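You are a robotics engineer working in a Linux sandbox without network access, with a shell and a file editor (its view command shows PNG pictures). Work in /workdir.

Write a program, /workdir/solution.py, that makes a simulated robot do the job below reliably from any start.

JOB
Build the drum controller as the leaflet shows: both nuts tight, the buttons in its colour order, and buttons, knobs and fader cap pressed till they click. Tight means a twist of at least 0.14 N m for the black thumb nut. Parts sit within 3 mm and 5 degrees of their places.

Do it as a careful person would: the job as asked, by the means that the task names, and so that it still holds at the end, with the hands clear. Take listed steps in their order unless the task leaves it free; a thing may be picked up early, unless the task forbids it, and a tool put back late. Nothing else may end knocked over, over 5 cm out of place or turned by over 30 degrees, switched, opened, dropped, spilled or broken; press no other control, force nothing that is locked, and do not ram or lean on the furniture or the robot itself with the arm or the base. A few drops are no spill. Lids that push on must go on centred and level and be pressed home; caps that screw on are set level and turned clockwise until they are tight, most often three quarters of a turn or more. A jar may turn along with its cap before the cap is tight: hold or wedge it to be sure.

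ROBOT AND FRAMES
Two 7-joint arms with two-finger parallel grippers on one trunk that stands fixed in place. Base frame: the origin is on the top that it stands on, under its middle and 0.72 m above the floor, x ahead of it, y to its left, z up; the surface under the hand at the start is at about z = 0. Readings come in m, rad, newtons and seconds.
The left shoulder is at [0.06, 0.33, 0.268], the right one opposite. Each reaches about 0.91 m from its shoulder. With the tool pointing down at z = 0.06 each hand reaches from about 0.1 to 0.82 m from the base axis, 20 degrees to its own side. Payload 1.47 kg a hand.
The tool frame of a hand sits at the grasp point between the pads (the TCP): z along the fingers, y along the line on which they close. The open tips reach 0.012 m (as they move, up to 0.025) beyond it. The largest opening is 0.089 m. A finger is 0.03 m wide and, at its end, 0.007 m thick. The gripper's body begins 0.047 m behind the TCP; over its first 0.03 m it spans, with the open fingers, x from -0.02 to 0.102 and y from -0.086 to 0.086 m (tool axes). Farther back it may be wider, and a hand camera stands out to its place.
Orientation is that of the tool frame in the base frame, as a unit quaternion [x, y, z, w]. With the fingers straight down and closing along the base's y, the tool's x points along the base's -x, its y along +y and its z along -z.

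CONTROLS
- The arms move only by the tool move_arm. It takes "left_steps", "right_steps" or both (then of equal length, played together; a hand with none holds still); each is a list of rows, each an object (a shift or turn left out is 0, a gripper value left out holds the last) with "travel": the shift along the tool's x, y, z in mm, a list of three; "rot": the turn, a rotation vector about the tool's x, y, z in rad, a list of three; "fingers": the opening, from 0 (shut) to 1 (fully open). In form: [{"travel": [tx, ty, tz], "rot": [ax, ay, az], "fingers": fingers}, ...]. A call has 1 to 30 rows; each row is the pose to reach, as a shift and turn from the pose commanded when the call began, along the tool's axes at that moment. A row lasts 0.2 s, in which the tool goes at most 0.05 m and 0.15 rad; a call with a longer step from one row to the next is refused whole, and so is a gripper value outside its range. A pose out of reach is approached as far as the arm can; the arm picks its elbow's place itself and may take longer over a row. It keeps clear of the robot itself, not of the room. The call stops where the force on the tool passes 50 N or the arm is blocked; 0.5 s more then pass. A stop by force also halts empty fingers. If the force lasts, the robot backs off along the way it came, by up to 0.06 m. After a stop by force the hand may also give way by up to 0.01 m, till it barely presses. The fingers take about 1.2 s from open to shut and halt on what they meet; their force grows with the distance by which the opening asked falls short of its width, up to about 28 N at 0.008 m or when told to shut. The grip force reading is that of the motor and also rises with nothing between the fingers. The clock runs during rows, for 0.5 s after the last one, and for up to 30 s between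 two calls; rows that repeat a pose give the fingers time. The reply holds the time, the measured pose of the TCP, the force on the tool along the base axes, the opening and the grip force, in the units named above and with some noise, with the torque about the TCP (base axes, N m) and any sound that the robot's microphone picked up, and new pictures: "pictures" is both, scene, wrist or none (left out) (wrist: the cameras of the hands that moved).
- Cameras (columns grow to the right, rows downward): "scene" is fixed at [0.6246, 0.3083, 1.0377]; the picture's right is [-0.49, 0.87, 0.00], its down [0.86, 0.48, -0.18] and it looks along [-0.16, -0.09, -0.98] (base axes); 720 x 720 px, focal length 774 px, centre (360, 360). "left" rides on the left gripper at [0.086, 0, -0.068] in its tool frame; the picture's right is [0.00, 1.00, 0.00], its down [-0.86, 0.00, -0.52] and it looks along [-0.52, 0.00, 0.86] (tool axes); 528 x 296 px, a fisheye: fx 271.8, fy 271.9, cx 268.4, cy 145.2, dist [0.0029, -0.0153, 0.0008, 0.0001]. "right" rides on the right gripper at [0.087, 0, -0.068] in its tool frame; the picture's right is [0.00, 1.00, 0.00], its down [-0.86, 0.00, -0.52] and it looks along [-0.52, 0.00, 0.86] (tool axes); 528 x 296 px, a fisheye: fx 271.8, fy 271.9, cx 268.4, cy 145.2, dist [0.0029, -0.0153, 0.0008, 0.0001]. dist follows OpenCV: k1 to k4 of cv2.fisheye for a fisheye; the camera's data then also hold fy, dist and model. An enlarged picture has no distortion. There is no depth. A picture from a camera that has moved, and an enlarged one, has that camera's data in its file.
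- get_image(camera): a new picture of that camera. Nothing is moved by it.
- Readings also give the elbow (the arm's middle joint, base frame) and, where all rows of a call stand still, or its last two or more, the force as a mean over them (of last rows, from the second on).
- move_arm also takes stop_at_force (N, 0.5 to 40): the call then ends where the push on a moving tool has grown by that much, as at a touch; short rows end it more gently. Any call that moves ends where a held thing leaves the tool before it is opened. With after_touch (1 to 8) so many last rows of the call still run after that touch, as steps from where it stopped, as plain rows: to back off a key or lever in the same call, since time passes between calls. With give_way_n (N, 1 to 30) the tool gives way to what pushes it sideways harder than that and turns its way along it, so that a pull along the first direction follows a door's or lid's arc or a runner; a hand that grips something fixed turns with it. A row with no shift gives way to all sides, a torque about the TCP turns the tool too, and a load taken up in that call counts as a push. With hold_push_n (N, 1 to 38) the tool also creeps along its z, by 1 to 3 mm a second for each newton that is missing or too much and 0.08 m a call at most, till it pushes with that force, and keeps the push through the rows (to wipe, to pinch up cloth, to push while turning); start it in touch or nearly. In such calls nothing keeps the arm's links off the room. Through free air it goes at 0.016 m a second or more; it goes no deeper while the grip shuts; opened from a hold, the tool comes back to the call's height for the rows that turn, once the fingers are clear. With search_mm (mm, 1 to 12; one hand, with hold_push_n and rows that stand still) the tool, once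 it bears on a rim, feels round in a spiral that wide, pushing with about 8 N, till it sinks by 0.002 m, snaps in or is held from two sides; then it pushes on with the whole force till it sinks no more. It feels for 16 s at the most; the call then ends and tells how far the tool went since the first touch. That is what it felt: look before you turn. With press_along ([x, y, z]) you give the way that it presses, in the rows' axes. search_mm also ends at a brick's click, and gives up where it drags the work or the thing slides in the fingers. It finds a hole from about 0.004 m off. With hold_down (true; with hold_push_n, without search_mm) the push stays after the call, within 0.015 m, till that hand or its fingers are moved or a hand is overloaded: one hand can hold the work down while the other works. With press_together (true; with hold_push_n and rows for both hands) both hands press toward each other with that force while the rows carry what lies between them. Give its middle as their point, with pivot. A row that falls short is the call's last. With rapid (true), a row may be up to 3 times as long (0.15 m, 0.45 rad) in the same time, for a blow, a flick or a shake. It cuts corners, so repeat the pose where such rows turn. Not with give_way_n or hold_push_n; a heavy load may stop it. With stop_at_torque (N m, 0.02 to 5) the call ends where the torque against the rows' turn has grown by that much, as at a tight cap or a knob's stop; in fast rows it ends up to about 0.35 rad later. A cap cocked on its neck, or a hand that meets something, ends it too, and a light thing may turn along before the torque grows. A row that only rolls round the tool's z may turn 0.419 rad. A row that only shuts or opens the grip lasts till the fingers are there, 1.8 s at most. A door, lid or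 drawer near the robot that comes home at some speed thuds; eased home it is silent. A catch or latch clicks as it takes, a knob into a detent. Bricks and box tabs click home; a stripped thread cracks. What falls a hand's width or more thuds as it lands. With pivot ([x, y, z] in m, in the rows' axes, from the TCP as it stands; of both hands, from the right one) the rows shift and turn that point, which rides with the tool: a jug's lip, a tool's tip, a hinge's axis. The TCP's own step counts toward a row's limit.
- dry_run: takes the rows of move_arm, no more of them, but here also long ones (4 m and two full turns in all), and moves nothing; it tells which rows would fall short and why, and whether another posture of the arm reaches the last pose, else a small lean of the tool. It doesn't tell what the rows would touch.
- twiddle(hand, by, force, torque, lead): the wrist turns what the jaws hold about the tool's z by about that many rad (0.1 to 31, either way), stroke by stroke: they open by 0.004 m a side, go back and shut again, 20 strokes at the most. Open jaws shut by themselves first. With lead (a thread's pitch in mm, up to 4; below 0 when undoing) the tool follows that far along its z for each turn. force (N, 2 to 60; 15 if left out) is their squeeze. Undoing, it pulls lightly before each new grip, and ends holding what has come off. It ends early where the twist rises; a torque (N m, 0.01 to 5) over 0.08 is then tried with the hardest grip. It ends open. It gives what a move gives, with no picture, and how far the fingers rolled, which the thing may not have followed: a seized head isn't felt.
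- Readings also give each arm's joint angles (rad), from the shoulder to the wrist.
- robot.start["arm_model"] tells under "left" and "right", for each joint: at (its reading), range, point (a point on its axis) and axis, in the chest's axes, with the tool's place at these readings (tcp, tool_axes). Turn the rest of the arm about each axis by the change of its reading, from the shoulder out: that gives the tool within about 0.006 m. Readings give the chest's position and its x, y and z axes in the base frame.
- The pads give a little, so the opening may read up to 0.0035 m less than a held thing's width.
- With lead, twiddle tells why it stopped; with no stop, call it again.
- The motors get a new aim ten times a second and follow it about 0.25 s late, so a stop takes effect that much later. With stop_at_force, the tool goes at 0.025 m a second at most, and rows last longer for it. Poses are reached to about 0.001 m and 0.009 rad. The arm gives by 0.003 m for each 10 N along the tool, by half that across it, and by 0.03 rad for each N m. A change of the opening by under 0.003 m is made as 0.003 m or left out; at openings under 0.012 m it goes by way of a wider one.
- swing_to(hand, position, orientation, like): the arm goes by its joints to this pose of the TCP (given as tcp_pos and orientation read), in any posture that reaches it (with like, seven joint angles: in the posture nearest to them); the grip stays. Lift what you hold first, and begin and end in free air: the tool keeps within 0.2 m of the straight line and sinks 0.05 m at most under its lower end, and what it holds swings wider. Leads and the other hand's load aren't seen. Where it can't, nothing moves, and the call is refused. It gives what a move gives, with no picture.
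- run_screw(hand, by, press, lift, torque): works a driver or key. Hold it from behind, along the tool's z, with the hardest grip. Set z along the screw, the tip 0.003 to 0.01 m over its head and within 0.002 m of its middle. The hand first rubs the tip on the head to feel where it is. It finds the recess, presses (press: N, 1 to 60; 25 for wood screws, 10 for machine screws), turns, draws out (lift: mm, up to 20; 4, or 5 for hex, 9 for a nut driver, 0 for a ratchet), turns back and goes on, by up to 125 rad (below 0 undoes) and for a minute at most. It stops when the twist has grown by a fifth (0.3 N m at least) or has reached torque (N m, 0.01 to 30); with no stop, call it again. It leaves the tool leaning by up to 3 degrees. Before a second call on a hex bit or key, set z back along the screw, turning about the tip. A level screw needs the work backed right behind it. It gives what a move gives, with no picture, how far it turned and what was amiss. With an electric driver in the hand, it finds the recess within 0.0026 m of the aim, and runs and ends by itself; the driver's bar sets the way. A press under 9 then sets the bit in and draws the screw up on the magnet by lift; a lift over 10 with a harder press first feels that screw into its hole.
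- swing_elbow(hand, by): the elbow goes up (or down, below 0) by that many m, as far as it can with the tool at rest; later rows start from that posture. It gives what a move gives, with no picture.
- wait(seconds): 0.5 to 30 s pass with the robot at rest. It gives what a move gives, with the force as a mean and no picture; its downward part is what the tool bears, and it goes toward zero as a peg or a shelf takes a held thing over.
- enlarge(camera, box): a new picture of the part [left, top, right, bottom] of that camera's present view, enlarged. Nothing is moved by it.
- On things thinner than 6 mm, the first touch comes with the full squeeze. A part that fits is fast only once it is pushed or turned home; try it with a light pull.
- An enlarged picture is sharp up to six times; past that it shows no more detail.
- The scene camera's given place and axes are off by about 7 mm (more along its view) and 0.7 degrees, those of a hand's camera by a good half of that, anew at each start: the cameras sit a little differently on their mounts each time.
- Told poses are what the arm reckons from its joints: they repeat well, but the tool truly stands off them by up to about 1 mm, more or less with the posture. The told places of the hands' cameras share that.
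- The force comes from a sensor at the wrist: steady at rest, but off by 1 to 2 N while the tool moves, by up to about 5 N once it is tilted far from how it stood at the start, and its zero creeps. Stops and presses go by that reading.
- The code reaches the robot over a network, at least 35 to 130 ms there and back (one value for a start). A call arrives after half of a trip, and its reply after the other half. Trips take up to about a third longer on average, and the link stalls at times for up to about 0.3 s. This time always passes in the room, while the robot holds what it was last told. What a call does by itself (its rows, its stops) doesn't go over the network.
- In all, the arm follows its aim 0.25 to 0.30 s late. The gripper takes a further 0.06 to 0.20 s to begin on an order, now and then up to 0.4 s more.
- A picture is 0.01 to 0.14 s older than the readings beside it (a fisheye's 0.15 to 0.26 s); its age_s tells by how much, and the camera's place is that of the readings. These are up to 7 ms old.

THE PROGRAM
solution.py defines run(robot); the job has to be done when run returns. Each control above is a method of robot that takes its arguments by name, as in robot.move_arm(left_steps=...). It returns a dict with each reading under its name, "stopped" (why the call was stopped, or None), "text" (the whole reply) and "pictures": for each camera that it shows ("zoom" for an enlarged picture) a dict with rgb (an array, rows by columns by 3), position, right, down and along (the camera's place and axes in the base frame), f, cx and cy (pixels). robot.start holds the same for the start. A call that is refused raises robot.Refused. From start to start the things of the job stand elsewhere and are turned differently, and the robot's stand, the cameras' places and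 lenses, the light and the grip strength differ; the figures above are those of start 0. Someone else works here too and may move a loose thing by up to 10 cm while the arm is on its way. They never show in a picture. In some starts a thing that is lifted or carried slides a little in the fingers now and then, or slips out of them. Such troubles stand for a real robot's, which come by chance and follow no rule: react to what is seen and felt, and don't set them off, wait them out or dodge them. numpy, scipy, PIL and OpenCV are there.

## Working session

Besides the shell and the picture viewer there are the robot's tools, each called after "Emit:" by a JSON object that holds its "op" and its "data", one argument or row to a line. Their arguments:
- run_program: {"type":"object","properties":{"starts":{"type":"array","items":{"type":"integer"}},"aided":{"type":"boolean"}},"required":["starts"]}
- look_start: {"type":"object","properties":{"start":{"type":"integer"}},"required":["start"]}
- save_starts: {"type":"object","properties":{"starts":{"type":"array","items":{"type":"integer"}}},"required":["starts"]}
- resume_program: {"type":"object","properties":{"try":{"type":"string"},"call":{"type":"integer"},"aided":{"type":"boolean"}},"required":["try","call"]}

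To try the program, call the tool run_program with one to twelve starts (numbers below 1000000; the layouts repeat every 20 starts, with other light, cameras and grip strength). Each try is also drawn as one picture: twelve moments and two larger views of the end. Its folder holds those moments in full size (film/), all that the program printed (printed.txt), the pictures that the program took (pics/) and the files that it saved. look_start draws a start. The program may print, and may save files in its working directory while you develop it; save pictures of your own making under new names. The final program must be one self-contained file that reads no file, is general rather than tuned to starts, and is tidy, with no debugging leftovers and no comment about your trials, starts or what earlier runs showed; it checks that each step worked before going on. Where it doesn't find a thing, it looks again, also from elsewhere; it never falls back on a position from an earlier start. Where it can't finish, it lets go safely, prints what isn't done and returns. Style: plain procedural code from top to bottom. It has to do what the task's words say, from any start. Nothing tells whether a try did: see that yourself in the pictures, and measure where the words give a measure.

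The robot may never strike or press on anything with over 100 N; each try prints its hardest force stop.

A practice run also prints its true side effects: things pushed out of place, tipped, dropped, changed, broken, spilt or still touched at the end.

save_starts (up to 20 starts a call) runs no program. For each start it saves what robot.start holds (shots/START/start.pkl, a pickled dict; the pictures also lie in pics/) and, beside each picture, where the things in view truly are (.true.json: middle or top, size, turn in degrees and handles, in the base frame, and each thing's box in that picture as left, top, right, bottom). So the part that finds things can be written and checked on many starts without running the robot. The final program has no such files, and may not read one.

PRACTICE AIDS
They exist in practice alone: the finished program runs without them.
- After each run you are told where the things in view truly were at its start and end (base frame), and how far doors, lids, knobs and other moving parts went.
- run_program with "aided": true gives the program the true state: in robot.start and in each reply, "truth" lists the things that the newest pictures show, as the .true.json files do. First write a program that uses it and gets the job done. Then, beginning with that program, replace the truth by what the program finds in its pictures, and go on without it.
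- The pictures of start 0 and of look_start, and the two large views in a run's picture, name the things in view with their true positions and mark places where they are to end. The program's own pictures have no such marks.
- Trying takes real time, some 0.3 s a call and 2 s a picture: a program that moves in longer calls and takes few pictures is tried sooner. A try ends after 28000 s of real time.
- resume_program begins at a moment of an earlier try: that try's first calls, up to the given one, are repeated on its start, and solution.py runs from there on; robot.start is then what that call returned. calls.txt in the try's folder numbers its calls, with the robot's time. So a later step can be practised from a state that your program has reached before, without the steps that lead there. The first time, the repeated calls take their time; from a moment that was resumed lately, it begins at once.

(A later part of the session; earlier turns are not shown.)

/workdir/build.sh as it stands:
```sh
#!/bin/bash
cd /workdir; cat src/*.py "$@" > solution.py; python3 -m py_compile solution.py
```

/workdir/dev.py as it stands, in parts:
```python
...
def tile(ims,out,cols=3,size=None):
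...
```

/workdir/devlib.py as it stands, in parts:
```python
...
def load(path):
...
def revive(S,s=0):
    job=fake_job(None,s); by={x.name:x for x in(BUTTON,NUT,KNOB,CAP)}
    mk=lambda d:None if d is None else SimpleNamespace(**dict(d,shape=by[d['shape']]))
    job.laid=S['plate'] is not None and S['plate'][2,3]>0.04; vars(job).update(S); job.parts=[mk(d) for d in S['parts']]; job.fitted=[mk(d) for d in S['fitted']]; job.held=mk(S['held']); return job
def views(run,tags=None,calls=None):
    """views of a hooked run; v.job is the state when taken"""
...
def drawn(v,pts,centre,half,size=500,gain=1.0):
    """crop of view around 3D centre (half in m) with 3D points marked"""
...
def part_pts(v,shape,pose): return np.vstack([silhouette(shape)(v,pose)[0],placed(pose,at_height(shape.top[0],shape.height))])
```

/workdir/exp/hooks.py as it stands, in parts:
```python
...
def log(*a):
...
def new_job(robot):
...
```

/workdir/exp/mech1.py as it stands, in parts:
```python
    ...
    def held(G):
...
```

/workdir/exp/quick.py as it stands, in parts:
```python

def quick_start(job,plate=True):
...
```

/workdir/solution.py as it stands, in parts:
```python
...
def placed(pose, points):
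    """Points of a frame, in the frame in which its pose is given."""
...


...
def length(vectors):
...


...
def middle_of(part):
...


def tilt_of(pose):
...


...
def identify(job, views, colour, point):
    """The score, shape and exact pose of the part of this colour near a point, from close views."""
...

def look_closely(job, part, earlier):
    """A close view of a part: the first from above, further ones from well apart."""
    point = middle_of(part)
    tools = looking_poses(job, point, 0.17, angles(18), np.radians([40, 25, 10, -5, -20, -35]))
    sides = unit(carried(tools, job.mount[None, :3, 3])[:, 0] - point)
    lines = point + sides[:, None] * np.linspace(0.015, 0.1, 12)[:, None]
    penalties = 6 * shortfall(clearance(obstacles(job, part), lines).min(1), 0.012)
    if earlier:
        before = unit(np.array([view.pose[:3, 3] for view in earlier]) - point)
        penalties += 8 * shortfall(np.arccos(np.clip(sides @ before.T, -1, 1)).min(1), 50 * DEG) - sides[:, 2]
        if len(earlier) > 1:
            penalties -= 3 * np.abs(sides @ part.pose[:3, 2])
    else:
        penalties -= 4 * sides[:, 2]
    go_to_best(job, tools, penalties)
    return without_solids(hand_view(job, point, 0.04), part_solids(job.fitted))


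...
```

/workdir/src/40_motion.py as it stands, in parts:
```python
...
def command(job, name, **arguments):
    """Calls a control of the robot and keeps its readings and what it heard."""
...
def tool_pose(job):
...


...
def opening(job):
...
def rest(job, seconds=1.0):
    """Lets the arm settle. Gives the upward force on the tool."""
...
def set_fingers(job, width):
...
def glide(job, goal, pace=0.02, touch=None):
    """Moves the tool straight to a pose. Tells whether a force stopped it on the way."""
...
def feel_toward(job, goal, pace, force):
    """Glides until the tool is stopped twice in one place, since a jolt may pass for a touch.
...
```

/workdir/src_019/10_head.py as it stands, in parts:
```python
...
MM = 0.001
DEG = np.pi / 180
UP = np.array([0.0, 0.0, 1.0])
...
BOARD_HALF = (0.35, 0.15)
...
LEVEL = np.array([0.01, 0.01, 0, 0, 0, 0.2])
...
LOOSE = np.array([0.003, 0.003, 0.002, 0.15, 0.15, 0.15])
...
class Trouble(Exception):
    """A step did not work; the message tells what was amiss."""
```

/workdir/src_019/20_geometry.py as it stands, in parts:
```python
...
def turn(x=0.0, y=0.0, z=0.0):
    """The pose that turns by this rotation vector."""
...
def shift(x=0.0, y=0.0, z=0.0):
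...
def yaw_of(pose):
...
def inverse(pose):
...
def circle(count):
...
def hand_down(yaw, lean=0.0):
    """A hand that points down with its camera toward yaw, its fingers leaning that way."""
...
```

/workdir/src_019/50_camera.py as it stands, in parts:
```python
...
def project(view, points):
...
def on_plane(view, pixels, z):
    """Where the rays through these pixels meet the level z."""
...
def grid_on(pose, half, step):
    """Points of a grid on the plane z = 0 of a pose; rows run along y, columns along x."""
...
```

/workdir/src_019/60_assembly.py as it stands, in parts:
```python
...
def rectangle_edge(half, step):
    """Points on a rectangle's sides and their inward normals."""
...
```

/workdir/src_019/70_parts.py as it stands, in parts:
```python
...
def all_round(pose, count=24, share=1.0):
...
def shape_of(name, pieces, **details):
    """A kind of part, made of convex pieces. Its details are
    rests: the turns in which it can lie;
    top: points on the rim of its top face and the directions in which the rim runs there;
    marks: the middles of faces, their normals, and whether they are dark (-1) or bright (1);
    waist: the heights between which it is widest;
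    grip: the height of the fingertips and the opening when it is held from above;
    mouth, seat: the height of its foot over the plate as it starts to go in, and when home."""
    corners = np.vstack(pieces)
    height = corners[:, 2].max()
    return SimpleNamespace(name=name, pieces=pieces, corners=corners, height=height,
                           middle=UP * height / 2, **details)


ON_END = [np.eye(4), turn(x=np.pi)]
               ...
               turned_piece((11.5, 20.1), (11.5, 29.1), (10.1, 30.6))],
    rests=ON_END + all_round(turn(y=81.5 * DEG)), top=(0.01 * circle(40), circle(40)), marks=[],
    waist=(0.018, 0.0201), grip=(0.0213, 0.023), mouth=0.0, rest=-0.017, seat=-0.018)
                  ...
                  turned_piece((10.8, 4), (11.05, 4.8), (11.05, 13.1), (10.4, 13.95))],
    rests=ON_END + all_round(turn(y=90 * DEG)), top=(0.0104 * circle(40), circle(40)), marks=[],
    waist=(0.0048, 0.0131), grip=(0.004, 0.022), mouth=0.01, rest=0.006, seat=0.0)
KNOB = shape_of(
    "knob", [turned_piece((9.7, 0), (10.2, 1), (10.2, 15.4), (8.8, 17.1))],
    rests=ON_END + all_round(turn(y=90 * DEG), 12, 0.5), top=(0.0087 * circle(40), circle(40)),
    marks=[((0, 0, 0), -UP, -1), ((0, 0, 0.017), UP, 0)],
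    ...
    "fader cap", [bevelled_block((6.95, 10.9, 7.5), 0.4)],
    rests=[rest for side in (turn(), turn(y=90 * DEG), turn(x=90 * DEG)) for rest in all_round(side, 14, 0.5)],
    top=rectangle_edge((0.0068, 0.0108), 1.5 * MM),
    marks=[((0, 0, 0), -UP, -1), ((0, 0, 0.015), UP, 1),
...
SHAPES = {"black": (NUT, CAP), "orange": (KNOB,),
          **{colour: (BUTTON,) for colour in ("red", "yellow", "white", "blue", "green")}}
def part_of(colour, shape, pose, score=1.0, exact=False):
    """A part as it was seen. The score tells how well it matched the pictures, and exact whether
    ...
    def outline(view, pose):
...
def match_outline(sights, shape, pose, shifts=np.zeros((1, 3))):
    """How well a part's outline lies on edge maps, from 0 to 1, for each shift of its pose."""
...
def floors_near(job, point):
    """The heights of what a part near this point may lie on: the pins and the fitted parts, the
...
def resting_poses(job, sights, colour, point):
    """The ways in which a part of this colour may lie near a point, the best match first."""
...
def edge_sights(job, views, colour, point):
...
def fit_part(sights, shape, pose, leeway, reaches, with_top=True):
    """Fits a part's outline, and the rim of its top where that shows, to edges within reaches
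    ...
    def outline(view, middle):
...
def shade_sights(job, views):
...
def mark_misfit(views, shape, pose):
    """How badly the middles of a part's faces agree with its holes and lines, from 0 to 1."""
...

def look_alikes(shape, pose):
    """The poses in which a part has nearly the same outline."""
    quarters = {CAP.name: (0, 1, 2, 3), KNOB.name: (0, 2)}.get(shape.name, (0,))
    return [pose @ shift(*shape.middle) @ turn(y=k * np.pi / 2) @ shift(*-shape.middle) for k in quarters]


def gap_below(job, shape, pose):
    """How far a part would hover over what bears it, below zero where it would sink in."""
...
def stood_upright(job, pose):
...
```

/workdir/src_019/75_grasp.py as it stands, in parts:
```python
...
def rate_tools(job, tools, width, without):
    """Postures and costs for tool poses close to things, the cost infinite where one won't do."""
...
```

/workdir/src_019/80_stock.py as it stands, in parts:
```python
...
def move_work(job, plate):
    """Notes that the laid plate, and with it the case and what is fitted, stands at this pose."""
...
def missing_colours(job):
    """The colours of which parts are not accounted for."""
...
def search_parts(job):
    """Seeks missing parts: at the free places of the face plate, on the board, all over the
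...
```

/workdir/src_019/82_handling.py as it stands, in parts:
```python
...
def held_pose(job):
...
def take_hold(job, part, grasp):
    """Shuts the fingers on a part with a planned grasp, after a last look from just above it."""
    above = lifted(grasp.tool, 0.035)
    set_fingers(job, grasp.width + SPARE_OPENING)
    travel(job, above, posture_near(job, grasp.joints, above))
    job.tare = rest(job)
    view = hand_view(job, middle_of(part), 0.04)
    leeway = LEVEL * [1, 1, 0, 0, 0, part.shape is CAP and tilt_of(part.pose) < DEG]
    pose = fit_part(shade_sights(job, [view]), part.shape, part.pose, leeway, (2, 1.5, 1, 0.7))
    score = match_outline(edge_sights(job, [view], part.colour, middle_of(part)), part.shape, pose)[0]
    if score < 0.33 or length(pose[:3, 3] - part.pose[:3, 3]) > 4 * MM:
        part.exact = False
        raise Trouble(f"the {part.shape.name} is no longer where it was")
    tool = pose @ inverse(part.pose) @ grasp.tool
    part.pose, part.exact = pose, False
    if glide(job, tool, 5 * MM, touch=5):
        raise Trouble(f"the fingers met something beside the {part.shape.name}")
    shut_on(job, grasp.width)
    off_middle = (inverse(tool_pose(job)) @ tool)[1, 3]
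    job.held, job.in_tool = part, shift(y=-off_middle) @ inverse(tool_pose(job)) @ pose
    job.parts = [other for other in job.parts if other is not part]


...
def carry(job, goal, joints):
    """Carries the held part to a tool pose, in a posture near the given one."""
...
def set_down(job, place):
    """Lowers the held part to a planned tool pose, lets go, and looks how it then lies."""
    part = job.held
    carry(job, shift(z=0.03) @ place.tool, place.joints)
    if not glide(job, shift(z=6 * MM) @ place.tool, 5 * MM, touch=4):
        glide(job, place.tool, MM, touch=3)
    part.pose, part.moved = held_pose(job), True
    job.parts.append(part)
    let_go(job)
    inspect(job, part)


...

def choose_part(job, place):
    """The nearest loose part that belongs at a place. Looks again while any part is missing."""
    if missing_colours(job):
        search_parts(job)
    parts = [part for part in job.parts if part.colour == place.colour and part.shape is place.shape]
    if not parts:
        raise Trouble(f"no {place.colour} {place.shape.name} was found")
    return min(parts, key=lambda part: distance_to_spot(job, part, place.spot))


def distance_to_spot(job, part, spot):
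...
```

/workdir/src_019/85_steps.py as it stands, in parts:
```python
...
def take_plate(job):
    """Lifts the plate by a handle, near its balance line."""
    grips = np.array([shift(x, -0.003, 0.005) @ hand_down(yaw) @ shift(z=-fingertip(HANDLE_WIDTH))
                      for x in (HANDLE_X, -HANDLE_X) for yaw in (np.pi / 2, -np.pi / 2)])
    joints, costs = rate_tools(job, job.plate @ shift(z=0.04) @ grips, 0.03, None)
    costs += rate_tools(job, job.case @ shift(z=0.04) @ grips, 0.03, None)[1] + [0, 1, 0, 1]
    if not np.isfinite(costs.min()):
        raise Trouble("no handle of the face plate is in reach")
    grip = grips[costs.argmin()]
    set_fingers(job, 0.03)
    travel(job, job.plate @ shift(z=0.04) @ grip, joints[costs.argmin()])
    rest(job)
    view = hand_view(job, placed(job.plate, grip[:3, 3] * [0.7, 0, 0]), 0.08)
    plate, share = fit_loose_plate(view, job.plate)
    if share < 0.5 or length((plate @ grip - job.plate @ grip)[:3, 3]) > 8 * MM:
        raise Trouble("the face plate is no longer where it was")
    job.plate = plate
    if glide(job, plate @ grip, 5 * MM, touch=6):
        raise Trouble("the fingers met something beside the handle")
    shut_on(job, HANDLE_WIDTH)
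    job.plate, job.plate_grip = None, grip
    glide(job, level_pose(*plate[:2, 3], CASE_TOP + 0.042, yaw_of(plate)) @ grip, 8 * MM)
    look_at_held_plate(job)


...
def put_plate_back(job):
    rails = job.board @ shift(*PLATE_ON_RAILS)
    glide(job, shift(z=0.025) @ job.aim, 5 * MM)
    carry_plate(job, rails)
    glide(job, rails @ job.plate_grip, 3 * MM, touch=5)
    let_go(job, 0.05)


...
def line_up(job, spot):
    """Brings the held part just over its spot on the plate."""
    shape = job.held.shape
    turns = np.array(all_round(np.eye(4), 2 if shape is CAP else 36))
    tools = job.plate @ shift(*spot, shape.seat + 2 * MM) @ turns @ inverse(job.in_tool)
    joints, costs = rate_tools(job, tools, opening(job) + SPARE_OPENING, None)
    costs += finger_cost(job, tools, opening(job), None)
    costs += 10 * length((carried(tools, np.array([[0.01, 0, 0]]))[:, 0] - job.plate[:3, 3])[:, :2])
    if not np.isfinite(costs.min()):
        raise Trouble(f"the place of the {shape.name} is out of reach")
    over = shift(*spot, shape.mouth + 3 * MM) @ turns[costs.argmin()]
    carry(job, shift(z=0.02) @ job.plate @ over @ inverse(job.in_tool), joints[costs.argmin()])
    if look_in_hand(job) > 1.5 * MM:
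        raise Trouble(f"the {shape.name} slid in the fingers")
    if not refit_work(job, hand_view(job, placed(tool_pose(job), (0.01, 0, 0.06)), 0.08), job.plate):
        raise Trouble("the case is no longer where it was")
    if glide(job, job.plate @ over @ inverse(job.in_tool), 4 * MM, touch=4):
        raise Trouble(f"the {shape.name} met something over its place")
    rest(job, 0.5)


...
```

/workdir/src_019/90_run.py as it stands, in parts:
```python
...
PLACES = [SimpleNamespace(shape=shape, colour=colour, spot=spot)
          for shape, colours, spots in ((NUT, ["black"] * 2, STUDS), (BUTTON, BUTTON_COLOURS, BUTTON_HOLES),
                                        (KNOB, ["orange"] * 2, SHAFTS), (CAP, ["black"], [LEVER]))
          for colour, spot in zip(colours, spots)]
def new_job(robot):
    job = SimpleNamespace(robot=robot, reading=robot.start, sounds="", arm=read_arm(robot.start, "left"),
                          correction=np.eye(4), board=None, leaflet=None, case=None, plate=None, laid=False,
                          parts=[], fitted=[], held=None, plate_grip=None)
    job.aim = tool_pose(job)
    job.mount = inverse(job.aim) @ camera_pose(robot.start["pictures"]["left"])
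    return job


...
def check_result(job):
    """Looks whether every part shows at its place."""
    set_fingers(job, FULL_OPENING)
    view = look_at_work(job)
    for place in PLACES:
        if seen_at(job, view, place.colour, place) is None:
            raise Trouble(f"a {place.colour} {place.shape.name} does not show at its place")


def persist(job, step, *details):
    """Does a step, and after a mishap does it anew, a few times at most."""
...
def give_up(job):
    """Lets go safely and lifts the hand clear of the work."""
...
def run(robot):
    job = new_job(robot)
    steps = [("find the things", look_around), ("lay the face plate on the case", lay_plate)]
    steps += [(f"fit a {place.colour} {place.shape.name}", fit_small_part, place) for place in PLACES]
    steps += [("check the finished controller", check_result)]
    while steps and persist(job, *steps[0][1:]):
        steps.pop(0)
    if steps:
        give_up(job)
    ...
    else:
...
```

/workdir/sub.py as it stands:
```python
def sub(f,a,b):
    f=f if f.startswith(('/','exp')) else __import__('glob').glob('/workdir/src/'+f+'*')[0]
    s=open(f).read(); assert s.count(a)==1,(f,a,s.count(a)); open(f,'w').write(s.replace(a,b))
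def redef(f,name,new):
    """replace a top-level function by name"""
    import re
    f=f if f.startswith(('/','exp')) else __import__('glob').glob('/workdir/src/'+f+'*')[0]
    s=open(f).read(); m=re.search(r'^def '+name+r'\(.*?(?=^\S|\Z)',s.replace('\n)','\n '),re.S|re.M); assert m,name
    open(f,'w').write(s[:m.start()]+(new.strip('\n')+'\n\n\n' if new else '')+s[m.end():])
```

Emit:
{"op": "resume_program", "data": {
  "try": "019_start52",
  "call": 247
}}

```text
start 52: the simulator could not run this start; take another
```

```bash
cd /workdir; free -m; ls runs | tail -3; ls runs/023* 2>/dev/null; cat /tmp/v11_old.txt; ps aux --sort=-%cpu | head -5 | cut -c1-160
```

```text
               total        used        free      shared  buff/cache   available
Mem:            3984         293        3765          13         101        3691
Swap:              0           0           0
021_start52
022_start52
023_start52
printed.txt
solution.py
018_start40 n16 low blat0.69 blat0.71 blat0.72 blub0.75 | bad [] | neg [0.07 0.01]
018_start41 n20 low blat0.64 blat0.66 orak0.69 orak0.71 | bad [] | neg [0.02]
018_start42 n13 low orak0.64 blat0.71 blaf0.72 yelb0.75 | bad [] | neg [0.12 0.12 0.09]
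018_start43 n13 low blat0.55 blaf0.61 whib0.63 whib0.66 | bad [] | neg [0.28 0.25 0.23]
018_start44 n12 low blub0.63 blaf0.74 orak0.77 orak0.77 | bad [] | neg [0.02]
018_start45 n13 low blub0.61 whib0.67 whib0.72 yelb0.74 | bad [] | neg []
018_start46 n20 low blat0.65 whib0.69 blub0.70 blaf0.73 | bad [] | neg [0.]
018_start47 n13 low blat0.62 blub0.67 blat0.72 whib0.74 | bad [] | neg []
018_start48 n18 low orak0.71 blat0.71 blat0.73 whib0.76 | bad [] | neg [0.31 0.18 0.17]
018_start49 n18 low blaf0.65 blat0.65 orak0.66 orak0.70 | bad [] | neg []
019_start42 n19 low orak0.64 blat0.66 orak0.67 blub0.70 | bad [] | neg []
019_start45 n21 low blub0.60 whib0.69 blat0.72 blat0.73 | bad [] | neg []
019_start50 n22 low blat0.68 blat0.69 orak0.76 blat0.77 | bad ['blat 0.69 5.3 104'] | neg []
019_start51 n14 low blat0.32 blat0.36 whib0.64 blub0.68 | bad ['blat 0.32 4.3 74', 'blat 0.36 4.0 76', 'orak 0.69 2.1 0', 'blat 0.73 2.5 0', 'redb 0.79 2.7 1'] | neg [0.24 0.24 0.24]
019_start52 n14 low blat0.57 blaf0.65 blat0.68 whib0.77 | bad [] | neg []
019_start53 n22 low orak0.59 blaf0.62 blaf0.65 orak0.66 | bad [] | neg []
019_start54 n20 low blaf0.66 blat0.67 blat0.68 orak0.70 | bad [] | neg []
019_start55 n25 low blat0.49 blaf0.62 blat0.63 yelb0.63 | bad ['blat 0.49 3.0 106', 'blaf 0.62 1.3 176', 'blat 0.66 2.2 3', 'blat 0.67 2.9 178', 'blat 0.68 2.9 176', 'greb 0.74 2.6 0'] | neg []
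019_start56 n15 low blub0.54 whib0.68 blat0.71 blat0.71 | bad [] | neg []
019_start57 n15 low blub0.60 blaf0.61 blat0.62 blat0.68 | bad [] | neg []
019_start58 n20 low blub0.57 blat0.70 blat0.71 blaf0.71 | bad [] | neg []
019_start59 n21 low blub0.57 blaf0.73 orak0.74 blat0.75 | bad [] | neg [0.63]
USER       PID %CPU %MEM    VSZ   RSS TTY      STAT START   TIME COMMAND
root         1  0.3  0.3  65672 13512 ?        S<Ll Jan03   2:17 /process_api --firecracker-init --addr 0.0.0.0:2024 --max-ws-buffer-size 32768 --block-local-co
root      4565  0.1  0.0      0     0 ?        I    09:09   0:00 [kdamond.0]
root        15  0.0  0.0      0     0 ?        I    Jan03   0:02 [rcu_preempt]
```

```bash
cd /workdir && cat runs/023_start52/printed.txt | head
cat > exp/s4.py <<'E'
from devlib import *
v=list(views('019_start52'))[-1]; job=v.job
rng=np.random.default_rng(1)
for k in (1,2,0):
    C=[]
    for i in range(30):
        if k%3==1: T=shift(0.06+0.16*np.cos(a:=rng.uniform(-1,0.3)),0.33+0.16*np.sin(a),0.1)@hand_down(rng.uniform(0,7))
        elif k%3==2: T=shift(rng.uniform(0.25,0.65),rng.uniform(0.1,0.35),0.12)@turn(z=rng.uniform(0,7))@hand_down(0,rng.uniform(30,60)*DEG)
        else: T=shift(0.45,0.2,0.12)@hand_down(rng.uniform(0,7))
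        C.append(rate_tools(job,T[None],0.03,None)[1][0])
    print(k,np.sort(C)[:8].round(1))
E
timeout 200 python3 exp/s4.py; grep -n "while" src/*.py
```

```text
look xxssxsssw [ 0.28 -0.56  0.    2.65 -0.01  0.61  0.02] 0 w 0.0211
1 [inf inf inf inf inf inf inf inf]
2 [0.  0.1 0.2 0.3 0.3 0.3 0.4 0.4]
0 [0. 0. 0. 0. 0. 0. 0. 0.]
src/75_grasp.py:143:    while len(chosen) < 10 and room.max() > 0.03:
src/80_stock.py:101:        while len(views) < (2 if tilt_of(part.pose) < DEG else 3):
src/82_handling.py:132:    """The nearest loose part that belongs at a place. Looks again while any part is missing."""
src/85_steps.py:130:    """Pushes along the tool with a force while the tool rolls through these angles."""
src/90_run.py:86:    while steps and persist(job, *steps[0][1:]):
```

```bash
cd /workdir && cat > build.sh <<'E'
#!/bin/bash
# with extras: a watchdog ends the try after LIMIT minutes of real time (default 20)
cd /workdir; cat src/*.py "$@" > solution.py
if [ $# -gt 0 ]; then cat >> solution.py <<F

_guarded=run
def run(robot):
    import threading, os, sys
    def bark(): print('WATCHDOG'); sys.stdout.flush(); os._exit(3)
    t=threading.Timer(${LIMIT:-20}*60,bark); t.daemon=True; t.start()
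    try: _guarded(robot)
    finally: t.cancel()
F
fi
python3 -m py_compile solution.py
E
cat > exp/groups.py <<'E'
# cache recorded inspections as groups of views
from devlib import *
def groups(run):
    G=[]
    for v in views(run,['look_closely']):
        p=min(v.job.parts,key=lambda p:length(middle_of(p)-v.point))
        if G and len(G[-1][1])<3 and G[-1][0].colour==p.colour and (np.allclose(G[-1][1][0].point,v.point) if len(G[-1][1])==1 else tilt_of(p.pose)>DEG and length(G[-1][1][0].point-v.point)<0.02 and v.call-G[-1][1][-1].call<9): G[-1][1].append(v)
        else: G.append((p,[v]))
    for p,V in G:
        if len(V)<2: continue
        T=[t for t in V[-1].truth if t['name'].split()[0].replace('fader','black')==p.colour and length(np.array(t['centre'])-V[-1].point)<0.02]
        yield p,V,(T[0] if T else None)
E
cat > exp/w1.py <<'E'
import sys; sys.path.insert(0,'/workdir/exp')
from groups import *
ims=[]
for run in ('019_start50','019_start55','019_start59'):
    for p,V,t in groups(run):
        if p.colour!='black' and t: continue
        s,sh,pose=identify(V[0].job,V,p.colour,V[-1].point)
        if t is None and s>0.4 or t and abs(tilt_of(pose)/DEG-t['tilt'])>10:
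            print(run,V[0].call,p.colour,sh.name,round(s,2),tilt_of(pose)/DEG,t and (t['name'],t['tilt'],t['centre']),len(V))
            if not(t and t['tilt']==0 and 'nut' in t['name']):
                ims+=[drawn(v,[part_pts(v,sh,pose)],placed(pose,sh.middle),0.03,330) for v in (V+V)[:3]]
tile(ims,'w1.png',3)
E
timeout 500 python3 exp/w1.py
```

```text
019_start50 240 black thumb nut 0.69 103.9231986587862 ('black thumb nut', 0, [0.304, 0.182, 0.016]) 2
019_start55 111 black thumb nut 0.68 175.65601191548754 ('black thumb nut', 0, [0.317, 0.131, 0.016]) 3
019_start55 132 black fader cap 0.62 175.89598878134822 ('fader cap', 0, [0.245, 0.123, 0.017]) 2
019_start55 197 black thumb nut 0.49 147.93548821054424 ('black thumb nut', 42, [0.672, 0.273, 0.019]) 3
019_start55 256 black thumb nut 0.67 178.47368684359955 ('black thumb nut', 0, [0.312, 0.085, 0.016]) 3
019_start59 117 orange knob 0.63 86.70147629707039 None 3
```

View /workdir/pics/w1.png

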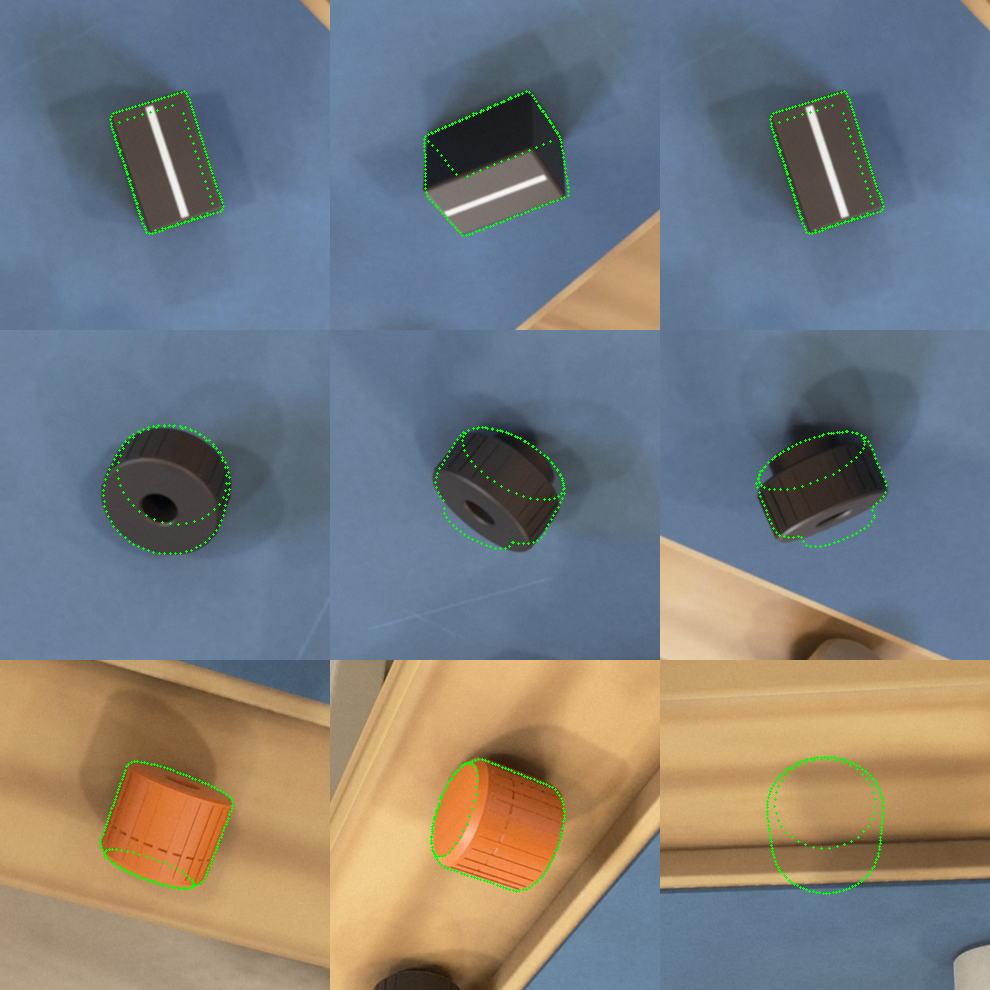

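```bash
cd /workdir && cat > /tmp/e.py <<'E'
import sys; sys.path.insert(0,'/workdir')
from sub import *
sub('70','''    rests=ON_END + all_round(turn(y=90 * DEG)), top=(0.0104 * circle(40), circle(40)), marks=[],
''','''    rests=ON_END + all_round(turn(y=90 * DEG)) + all_round(turn(y=42 * DEG), 8),
    top=(0.0104 * circle(40), circle(40)), twins=(0, 2),
    marks=[((*spot, z), side * UP, -1) for spot in 2.2 * MM * circle(6)
           for z, side in ((0, -1), (0.014, 1))],
''')
sub('70','''top=(0.01 * circle(40), circle(40)), marks=[],''','''top=(0.01 * circle(40), circle(40)), twins=(0,), marks=[],''')
sub('70','''top=(0.0087 * circle(40), circle(40)),''','''top=(0.0087 * circle(40), circle(40)), twins=(0, 2),''')
sub('70','''    top=rectangle_edge((0.0068, 0.0108), 1.5 * MM),''','''    top=rectangle_edge((0.0068, 0.0108), 1.5 * MM), twins=(0, 1, 2, 3),''')
sub('70','''    marks: the middles of faces, their normals,''','''    twins: the quarter turns about its y axis after which its outline is nearly the same;
    marks: points on its faces, the normals there,''')
redef('70','look_alikes','''
def look_alikes(shape, pose):
    """The poses in which a part has nearly the same outline."""
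    waist = shift(z=np.mean(shape.waist))
    return [pose @ waist @ turn(y=k * np.pi / 2) @ inverse(waist) for k in shape.twins]
''')
redef('70','identify','''
def varied_guesses(guesses, shape):
    """The best few guesses of one shape that differ in how they are turned."""
    chosen = []
    for guess in guesses:
        if guess.shape is shape and guess.score > 0.5 * guesses[0].score and all(
                np.trace(guess.pose[:3, :3].T @ other.pose[:3, :3]) < 2.5 for other in chosen):
            chosen.append(guess)
    return chosen[:5]


def identify(job, views, colour, point):
    """The score, shape and exact pose of the part of this colour near a point, from close views."""
    sights = edge_sights(job, views, colour, point)
    guesses = resting_poses(job, sights, colour, point)
    coarse, fine = shade_sights(job, [view for view, _ in sights]), shade_sights(job, views)
    found = []
    for shape in SHAPES[colour]:
        for guess in varied_guesses(guesses, shape):
            rough = fit_part(coarse, shape, guess.pose, LOOSE, (3, 3, 2, 2, 1.5, 1.5, 1), False)
            for pose in look_alikes(shape, rough):
                pose = fit_part(fine, shape, pose, LOOSE, (1, 0.7), with_top=False)
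                pose = fit_part(fine, shape, pose, LOOSE, (0.7, 0.5, 0.5))
                hover = np.clip(abs(gap_below(job, shape, pose)) / MM - 1, 0, 4)
                score = match_outline(sights, shape, pose)[0]
                found.append((score - 0.2 * mark_misfit(views, shape, pose) - 0.03 * hover,
                              shape, pose))
    score, shape, pose = max(found, key=lambda entry: entry[0])
    if tilt_of(pose) < 8 * DEG:
        pose = fit_part(fine, shape, stood_upright(job, pose), LEVEL, (1, 0.7, 0.5))
    return score, shape, pose
''')
E
python3 /tmp/e.py; time timeout 560 python3 exp/v11.py '019*'
```

```text
019_start42 n19 low orak0.64 blat0.64 orak0.67 yelb0.73 | bad [] | neg []
019_start45 n21 low blub0.60 whib0.69 yelb0.73 blat0.76 | bad [] | neg []
019_start50 n22 low blat0.74 blat0.74 orak0.77 blub0.78 | bad [] | neg []
019_start51 n14 low blaf0.22 blaf0.31 whib0.64 whib0.73 | bad ['blaf 0.22 4.2 59', 'blaf 0.31 1.8 69', 'redb 0.79 2.7 1', 'blat 0.80 2.5 0', 'orak 0.84 2.1 0'] | neg [0.27 0.24 0.24]
019_start52 n14 low blat0.63 blaf0.66 blat0.73 whib0.76 | bad [] | neg []
019_start53 n22 low orak0.60 blaf0.63 blaf0.65 orak0.66 | bad [] | neg []
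019_start54 n20 low blaf0.65 orak0.71 blat0.73 blat0.74 | bad [] | neg []
019_start55 n25 low blat0.64 blat0.64 orak0.65 yelb0.66 | bad ['blat 0.64 2.2 3', 'blat 0.74 2.2 1', 'greb 0.74 2.6 0'] | neg []
019_start56 n15 low blub0.54 whib0.68 blaf0.73 blat0.74 | bad [] | neg []
019_start57 n15 low blub0.60 blat0.63 blaf0.63 blat0.68 | bad [] | neg []
019_start58 n20 low blub0.57 blaf0.72 blat0.76 blat0.77 | bad [] | neg []
019_start59 n21 low blub0.57 blaf0.73 orak0.74 blaf0.78 | bad [] | neg [0.63]
real	0m41.950s
user	1m15.314s
sys	0m2.078s
```

```bash
cd /workdir && cat > /tmp/e.py <<'E'
import sys; sys.path.insert(0,'/workdir')
from sub import *
redef('70','resting_poses','''
def beds_near(job, point):
    """The floors near a point, each with a turn for what lies there: none, or the lean against
    the board's edge."""
    beds = [(floor, np.eye(4)) for floor in floors_near(job, point)]
    local = placed(inverse(job.board), point)
    for axis in (0, 1):
        if -0.004 < abs(local[axis]) - BOARD_HALF[axis] < 0.018:
            outward = np.sign(local[axis]) * job.board[:3, axis]
            beds.append((0.0, turn(*28 * DEG * np.cross(UP, outward))))
    return beds


def resting_poses(job, sights, colour, point):
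    """The ways in which a part of this colour may lie near a point, the best match first."""
    shifts = grid_on(np.eye(4), (0.012, 0.012), MM).reshape(-1, 3)
    first = sights[0][0]
    found = []
    for floor, lean in beds_near(job, point):
        for shape in SHAPES[colour]:
            for lie in shape.lies:
                pose = lean @ lie @ shift(*-shape.middle)
                height = floor - placed(pose, shape.corners)[:, 2].min()
                pose = shift(*on_plane(first, project(first, point), height)) @ pose
                scores = match_outline(sights, shape, pose, shifts)
                pose = shift(*shifts[scores.argmax()]) @ pose
                found.append(part_of(colour, shape, pose, scores.max()))
    return sorted(found, key=lambda part: -part.score)
''')
import re
f='/workdir/src/70_parts.py'; s=open(f).read(); s=s.replace('rests=','lies=').replace('    rests: the turns','    lies: the turns').replace('[rest for side in (turn(), turn(y=90 * DEG), turn(x=90 * DEG)) for rest in','[lie for side in (turn(), turn(y=90 * DEG), turn(x=90 * DEG)) for lie in'); open(f,'w').write(s)
E
python3 /tmp/e.py; time timeout 560 python3 exp/v11.py '01[89]*'; cat exp/v8.py | head -30
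```

```text
018_start40 n16 low blat0.72 blub0.75 blat0.76 blat0.77 | bad [] | neg [0.07 0.02]
018_start41 n20 low orak0.70 orak0.70 blat0.72 whib0.72 | bad [] | neg [0.02]
018_start42 n13 low orak0.64 blaf0.73 yelb0.76 blat0.76 | bad [] | neg [0.12 0.12 0.03]
018_start43 n13 low blat0.59 whib0.63 whib0.65 blaf0.65 | bad [] | neg [0.28 0.25 0.23]
018_start44 n12 low blub0.63 blaf0.76 orak0.77 orak0.78 | bad [] | neg [0.02]
018_start45 n13 low blub0.61 whib0.67 yelb0.74 greb0.77 | bad [] | neg []
018_start46 n20 low whib0.69 blat0.69 blub0.74 blaf0.75 | bad [] | neg [0.]
018_start47 n13 low blat0.69 blub0.71 whib0.73 yelb0.75 | bad [] | neg []
018_start48 n18 low orak0.71 whib0.76 blat0.76 orak0.77 | bad [] | neg [0.31 0.18 0.17]
018_start49 n18 low blaf0.66 orak0.69 blat0.69 orak0.71 | bad [] | neg []
019_start42 n19 low orak0.64 blat0.64 orak0.67 yelb0.73 | bad [] | neg []
019_start45 n21 low blub0.60 whib0.69 yelb0.73 blat0.76 | bad [] | neg []
019_start50 n22 low blat0.74 blat0.74 orak0.77 blub0.78 | bad [] | neg []
019_start51 n14 low whib0.64 blaf0.69 blaf0.72 whib0.73 | bad ['blaf 0.69 2.0 1', 'blaf 0.72 2.2 1', 'redb 0.79 2.7 1', 'blat 0.80 2.5 0', 'orak 0.84 2.1 0'] | neg [0.27 0.24 0.24]
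019_start52 n14 low blat0.63 blaf0.66 blat0.73 whib0.76 | bad [] | neg []
019_start53 n22 low orak0.60 blaf0.63 blaf0.65 orak0.66 | bad [] | neg []
019_start54 n20 low blaf0.65 orak0.71 blat0.73 blat0.74 | bad [] | neg []
019_start55 n25 low blat0.64 blat0.64 orak0.65 yelb0.66 | bad ['blat 0.64 2.2 3', 'blat 0.74 2.2 1', 'greb 0.74 2.6 0'] | neg []
019_start56 n15 low blub0.54 whib0.68 blaf0.73 blat0.74 | bad [] | neg []
019_start57 n15 low blub0.60 blat0.63 blaf0.63 blat0.68 | bad [] | neg []
019_start58 n20 low blub0.57 blaf0.72 blat0.76 blat0.77 | bad [] | neg []
019_start59 n21 low blub0.57 blaf0.73 orak0.74 blaf0.78 | bad [] | neg [0.63]
import sys; sys.path.insert(0,'/workdir')
from devlib import *
from multiprocessing import Pool
def one(run):
    V=list(views(run)); S=[v for v in V if v.tag=='survey' and v.job.case is not None and not v.job.parts][:8]; job=[v for v in V if v.tag=='look_closely'][0].job
    T={}
    for v in S:
        for t in v.truth:
            if t.get('size',[1])[0]<0.05: T[t['name'],tuple(np.round(t['centre'],2))]=t
    t0=time.time(); P=[p for v in S for p in spot_parts(job,v)]; D=distinct(P); out=[]
    for t in T.values():
        col=t['name'].split()[0].replace('fader','black'); near=lambda L:[p.score for p in L if p.colour==col and length((middle_of(p)-t['centre'])[:2])<0.012]
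        if max(near(D),default=0)<0.62: out.append('%s:%d:%.2f'%(t['name'][:7],len(near(P)),max(near(D),default=0)))
    return '%s %d %d %.0fs %s'%(run,len(T),len(D),time.time()-t0,' '.join(out))
for r in Pool(2).imap(one,[f.split('/')[1] for f in sorted(glob.glob(f'runs/{sys.argv[1]}/data.pkl'))]): print(r)
real	1m11.023s
user	2m13.445s
sys	0m2.311s
```

```bash
cd /workdir && grep -h -A1 "\* twiddle" runs/019_start53/log.txt | cut -c1-330; for s in runs/019_*; do grep -h "\* twiddle" $s/log.txt | sed -E 's/.*tcp \[ *[0-9.]+ +[0-9.]+ +([0-9.]+) *\] F (\[[^]]*\]) w ([0-9.]+) ([-0-9.]+)[^a-z]*(.{0,14}).*/\1 \3 \4 \5;/' | tr '\n' ' '; echo; done; grep -h -B2 -A6 "\* twiddle" runs/018_start41/log.txt | cut -c1-200 | head -30
```

```text
 219  357.7    * twiddle {} tcp [639.2  70.3  79.2] F [0.4, 0.6, -0.3] w 0.0324 19.897  
 219  357.7      text: {'left_mean force': [0.22, 0.55, -0.4], 'right_mean force': [0.26, 0.02, 0.75], 'fingers rolled': 19.897, 'strokes': 7}
 220  421.2    * twiddle {} tcp [639.1  70.7  76.3] F [0.2, 0.4, -0.2] w 0.0324 15.708  
 220  421.2      text: {'left_mean force': [0.08, 0.31, -0.24], 'right_mean force': [0.25, -0.02, 0.69], 'fingers rolled': 15.708, 'strokes': 6}
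 221  481.0    * twiddle {} tcp [639.   70.6  76.1] F [0.3, 0.5, -0.5] w 0.0324 2.304  the twist at the wrist rose to the torque asked for
 221  481.0      text: {'left_mean force': [0.49, 0.3, -0.39], 'right_mean force': [0.32, 0.02, 0.74], 'fingers rolled': 2.304, 'strokes': 3}
--
 269  586.9    * twiddle {} tcp [444.  107.   79.9] F [-0.3, 0.2, -0.8] w 0.0324 19.024  
 269  586.9      text: {'left_mean force': [-0.21, 0.42, -0.88], 'right_mean force': [0.33, 0.23, 0.31], 'fingers rolled': 19.024, 'strokes': 7}
 270  648.7    * twiddle {} tcp [443.7 107.4  77.6] F [-0.4, 0.4, -0.8] w 0.0324 15.708  
 270  648.7      text: {'left_mean force': [-0.38, 0.5, -0.8], 'right_mean force': [0.27, 0.32, -0.11], 'fingers rolled': 15.708, 'strokes': 6}
 271  709.0    * twiddle {} tcp [443.5 107.1  77.1] F [0.0, 0.3, -0.9] w 0.0328 2.304  the twist at the wrist rose to the torque asked for
 271  709.0      text: {'left_mean force': [-0.2, 0.42, -0.25], 'right_mean force': [0.14, 0.31, 0.02], 'fingers rolled': 2.304, 'strokes': 3}
80.8 0.0335 17.977 ; 78.1 0.0324 15.708 ; 77. 0.0324 4.52 the twist at t; 78.4 0.0335 20.071 ; 74.8 0.0324 15.708 ; 73.4 0.0324 2.321 the twist at t; 
78. 0.0324 20.071 ; 75.7 0.0324 15.708 ; 74.9 0.0324 2.304 the twist at t; 79.3 0.0328 18.85 ; 75.6 0.0335 15.708 ; 73.5 0.0331 3.194 the twist at t; 
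80. 0.0325 19.373 ; 78.8 0.0325 15.708 ; 78.2 0.0325 2.321 the twist at t; 80.3 0.0325 18.85 ; 77.6 0.0325 15.708 ; 77. 0.0325 3.194 the twist at t; 
83.1 0.0325 18.151 ; 83.4 0.0325 15.533 ; 82.6 0.0325 4.363 the twist at t; 81.1 0.0335 20.071 ; 79.7 0.0325 15.708 ; 79.7 0.0325 1.885 the twist at t; 
79.6 0.0323 20.246 ; 77.6 0.0323 15.708 ; 77.5 0.0323 1.885 the twist at t; 
79.2 0.0324 19.897 ; 76.3 0.0324 15.708 ; 76.1 0.0324 2.304 the twist at t; 79.9 0.0324 19.024 ; 77.6 0.0324 15.708 ; 77.1 0.0328 2.304 the twist at t; 
80. 0.0335 19.897 ; 77.2 0.0324 15.708 ; 76.7 0.0324 2.321 the twist at t; 79.1 0.0324 18.85 ; 76.6 0.0324 15.708 ; 75.2 0.0324 3.194 the twist at t; 
81.4 0.0323 19.897 ; 80.2 0.0323 15.708 ; 80.3 0.0323 2.339 the twist at t; 80.5 0.0323 18.85 ; 77.4 0.0323 15.708 ; 76.4 0.0323 3.194 the twist at t; 
80.5 0.0329 20.071 ; 78.2 0.0335 15.708 ; 77.8 0.0325 1.902 the twist at t; 
81.2 0.0336 19.722 ; 80.6 0.0323 15.708 ; 80.6 0.0323 4.485 the twist at t; 
80.8 0.0337 19.722 ; 78. 0.0324 15.708 ; 77.6 0.0324 2.339 the twist at t; 79.6 0.0324 19.024 ; 76.6 0.0324 15.708 ; 75.4 0.0324 3.194 the twist at t; 
80.3 0.0325 19.897 ; 78. 0.0325 15.708 ; 77.7 0.0325 2.217 the twist at t; 79.3 0.0325 18.85 ; 76.6 0.0325 15.708 ; 75.5 0.0325 3.194 the twist at t; 
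 228  342.7   set_in -> foot off [0.63 0.13 4.81]
 228  342.7   screw_tight 
 229  342.7    * twiddle {} tcp [563.3 114.8  78.8] F [0.1, 0.4, 0.1] w 0.0336 20.246  
 230  405.6    * twiddle {} tcp [563.7 114.6  74.8] F [0.1, 0.3, 0.1] w 0.0323 15.708  
 231  465.1    * twiddle {} tcp [563.4 115.8  74. ] F [0.0, 0.1, 0.3] w 0.0323 1.92  the twist at the wrist rose to the torque asked for
 232  490.4  fit_small_part ======== black thumb nut [99. 48.] real 804
 232  490.4   stand_in_reach 
 232  490.4    pick_up black thumb nut [235. 294.  16.] t0 s0.66 [black thumb nut e[-0.31  0.12 -0.03] t0] lean 25 w22 cost 0.8 drop 0.0 right 0
 237  499.3     score in pick_up 0.77
 240  504.8    pick_up -> w 21.8
 240  504.8    set_down 
--
 269  550.9   set_in -> foot off [ 1.59 -1.23  5.39]
 269  550.9   screw_tight 
 270  550.9    * twiddle {} tcp [365.1 117.8  79.9] F [0.2, 0.3, 0.3] w 0.0323 19.024  
 271  612.8    * twiddle {} tcp [365.5 117.7  76.3] F [-0.2, 0.2, 0.3] w 0.0323 18.85  
 272  682.6    * twiddle {} tcp [365.4 117.2  78.8] F [-0.1, 0.2, 0.2] w 0.0384 0.017  the twist at the wrist rose to the torque asked for
 273  705.5  fit_small_part ======== blue button [-63.  -2.] real 1224
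 273  705.5   pick_up blue button [585. 273.  24.] t0 s0.77 [blue drum button e[-0.19  0.36  0.3 ] t0] lean 0 w23 cost 0.0 drop 0.0 right 0
 278  712.4    score in pick_up 0.93
 281  717.7   pick_up -> w 22.4
 281  717.7   set_in 
 286  724.8    look_in_hand -> [ 0.56 -0.26 -0.03] [-0.01 -0.25  0.  ] [blue drum button e[0.7  0.16 0.63] t0]
```

```bash
cd /workdir && cat > /tmp/e.py <<'E'
import sys; sys.path.insert(0,'/workdir')
from sub import *
sub('82','if glide(job, tool, 5 * MM, touch=5):','if feel_toward(job, tool, 5 * MM, 5):')
sub('82','''    if not glide(job, shift(z=6 * MM) @ place.tool, 5 * MM, touch=4):
        glide(job, place.tool, MM, touch=3)''','''    if not feel_toward(job, shift(z=6 * MM) @ place.tool, 5 * MM, 4):
        glide(job, place.tool, MM, touch=3)''')
sub('85','if glide(job, plate @ grip, 5 * MM, touch=6):','if feel_toward(job, plate @ grip, 5 * MM, 6):')
sub('85','glide(job, rails @ job.plate_grip, 3 * MM, touch=5)','feel_toward(job, rails @ job.plate_grip, 3 * MM, 5)')
sub('85','if glide(job, job.plate @ over @ inverse(job.in_tool), 4 * MM, touch=4):','if feel_toward(job, job.plate @ over @ inverse(job.in_tool), 4 * MM, 4):')
redef('82','choose_part','''
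def parts_for(job, place):
    return [part for part in job.parts
            if part.exact and part.colour == place.colour and part.shape is place.shape]


def choose_part(job, place):
    """The nearest loose part that belongs at a place. Searches first if there is none, or if
    another part has newly gone missing."""
    if not parts_for(job, place) or not set(missing_colours(job)) <= set(job.sought_in_vain):
        search_parts(job)
        job.sought_in_vain = missing_colours(job)
    if not parts_for(job, place):
        raise Trouble(f"no {place.colour} {place.shape.name} was found")
    return min(parts_for(job, place), key=lambda part: distance_to_spot(job, part, place.spot))
''')
sub('90','parts=[], fitted=[],','parts=[], fitted=[], sought_in_vain=[],')
sub('90','''f"fit a {place.colour} {place.shape.name}"''','''f"fit the {place.colour} {place.shape.name}"''')
sub('90','''f"a {place.colour} {place.shape.name} does''','''f"the {place.colour} {place.shape.name} does''')
E
python3 /tmp/e.py
sed -i 's/job.laid=S\[/job.sought_in_vain=[]; job.laid=S[/' devlib.py
cat > exp/inject.py <<'E'

def layout_of(robot):
    import json,glob
    c=np.array([t for t in robot.start['truth'] if t['name']=='face plate'][0]['centre'])
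    G=[[t for t in json.load(open(glob.glob(f'/workdir/shots/{s}/pics/*scene*.true.json')[0]))['things'] if t['name']=='face plate'][0]['centre'] for s in range(20)]
    return int(np.argmin(length(np.array(G)-c)))
def once(name,act,when=lambda *a:True,after=False):
    f=globals()[name]; done=[]
    def g(*a,**k):
        if not after and not done and when(*a): done.append(1); log('@@@@ inject'); act(*a)
        r=f(*a,**k)
        if after and not done and when(*a): done.append(1); log('@@@@ inject'); act(*a)
        return r
    globals()[name]=g
def drop(job,*a):
    set_fingers(job,opening(job)+0.008); glide(job,shift(z=0.02)@job.aim); set_fingers(job,0)
def drop_at(dx,dy,dz=0.03):
    def act(job,spot):
        T=shift(z=dz)@job.plate@shift(spot[0]+dx,spot[1]+dy,job.held.shape.mouth)@np.array(all_round(np.eye(4),12))@inverse(job.in_tool)
        J,C=rate_tools(job,T,0.03,None); carry(job,T[C.argmin()],J[C.argmin()]); drop(job)
    return act
def recheck(job,*a):
    def yaw():
        R=command(job,'get_image',camera='left'); return [t['yaw'] for t in R['truth'] if 'nut' in t['name'] and t['centre'][2]>0.045]
    log('nut yaw',yaw()); set_fingers(job,0); rest(job); log('m0',job.reading['left_moment'],yaw())
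    for k in range(12):
        R=command(job,'move_arm',left_steps=[{'rot':[0,0,0.012]}]*2); log(k,R['left_moment'],R['left_wrist_force'],yaw_of(tool_pose(job)).round(3),yaw() if k%3==2 else '')
        if abs(R['left_moment'][2])>0.24: break
    log(yaw()); job.aim=tool_pose(job); set_fingers(job,0.033)
def fake_move(job,*a):
    move_work(job,shift(0.05,0.04)@job.plate@turn(z=0.3))
def run(robot):
    job=new_job(robot); L=layout_of(robot); quick_start(job); what=PLAN[L]; places=[]
    print('test',what)
    if what=='plate_rails': once('carry_plate',drop)
    if what=='plate_case': once('lower_plate',lambda j:(glide(j,shift(0.004,0.005)@j.aim),drop(j)))
    if what.startswith('plate_mid'): once('carry_plate',lambda j,o:(glide(j,shift(*(float(what[9:])*(o-j.aim@inverse(j.plate_grip))[:2,3]))@j.aim),drop(j)))
    if what=='white': places=[5]; once('line_up',drop_at(-0.012,0.02))
    if what=='green': places=[3]; once('line_up',drop_at(0.03,0.005))
    if what=='nut': places=[0]; once('line_up',drop_at(0.012,0,0.02))
    if what=='knob': places=[10]; once('line_up',drop_at(0.015,0.005,0.02))
    if what=='cap': places=[12]; once('line_up',drop_at(0.02,0.005,0.02))
    if what=='recheck': places=[0]; once('screw_tight',recheck,after=True)
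    if what.startswith('tilt'):
        places=[0]
        def tilt(j,spot):
            P=shift(*held_pose(j)[:3,3]); glide(j,P@turn(*float(what[4:])*DEG*j.aim[:3,1])@inverse(P)@j.aim)
        once('line_up',tilt,after=True)
    if what=='moved': places=[2,3]; once('line_up',fake_move,lambda j,s:len(j.fitted)==1)
    ok=persist(job,lay_plate) and all(persist(job,fit_small_part,PLACES[i]) for i in places)
    if not ok: give_up(job)
    print('OK' if ok else 'FAILED')
E
cat > exp/plan.py <<'E'

PLAN={0:'plate_rails',1:'plate_case',2:'plate_mid0.35',3:'plate_mid0.7',4:'white',5:'green',6:'nut',7:'knob',8:'cap',9:'recheck',10:'tilt9',11:'moved'}
E
LIMIT=50 ./build.sh exp/quick.py exp/plan.py exp/inject.py exp/hooks.py; python3 - <<'E'
import json,glob
for s in range(20):
    T=json.load(open(glob.glob(f'/workdir/shots/{s}/pics/*scene*.true.json')[0]))['things']; print(s,sum(t.get('size',[1])[0]<0.05 for t in T),end='; ')
E
```

```text
0 13; 1 13; 2 13; 3 13; 4 13; 5 13; 6 13; 7 13; 8 13; 9 13; 10 13; 11 13; 12 13; 13 13; 14 13; 15 13; 16 13; 17 13; 18 13; 19 13; 
```

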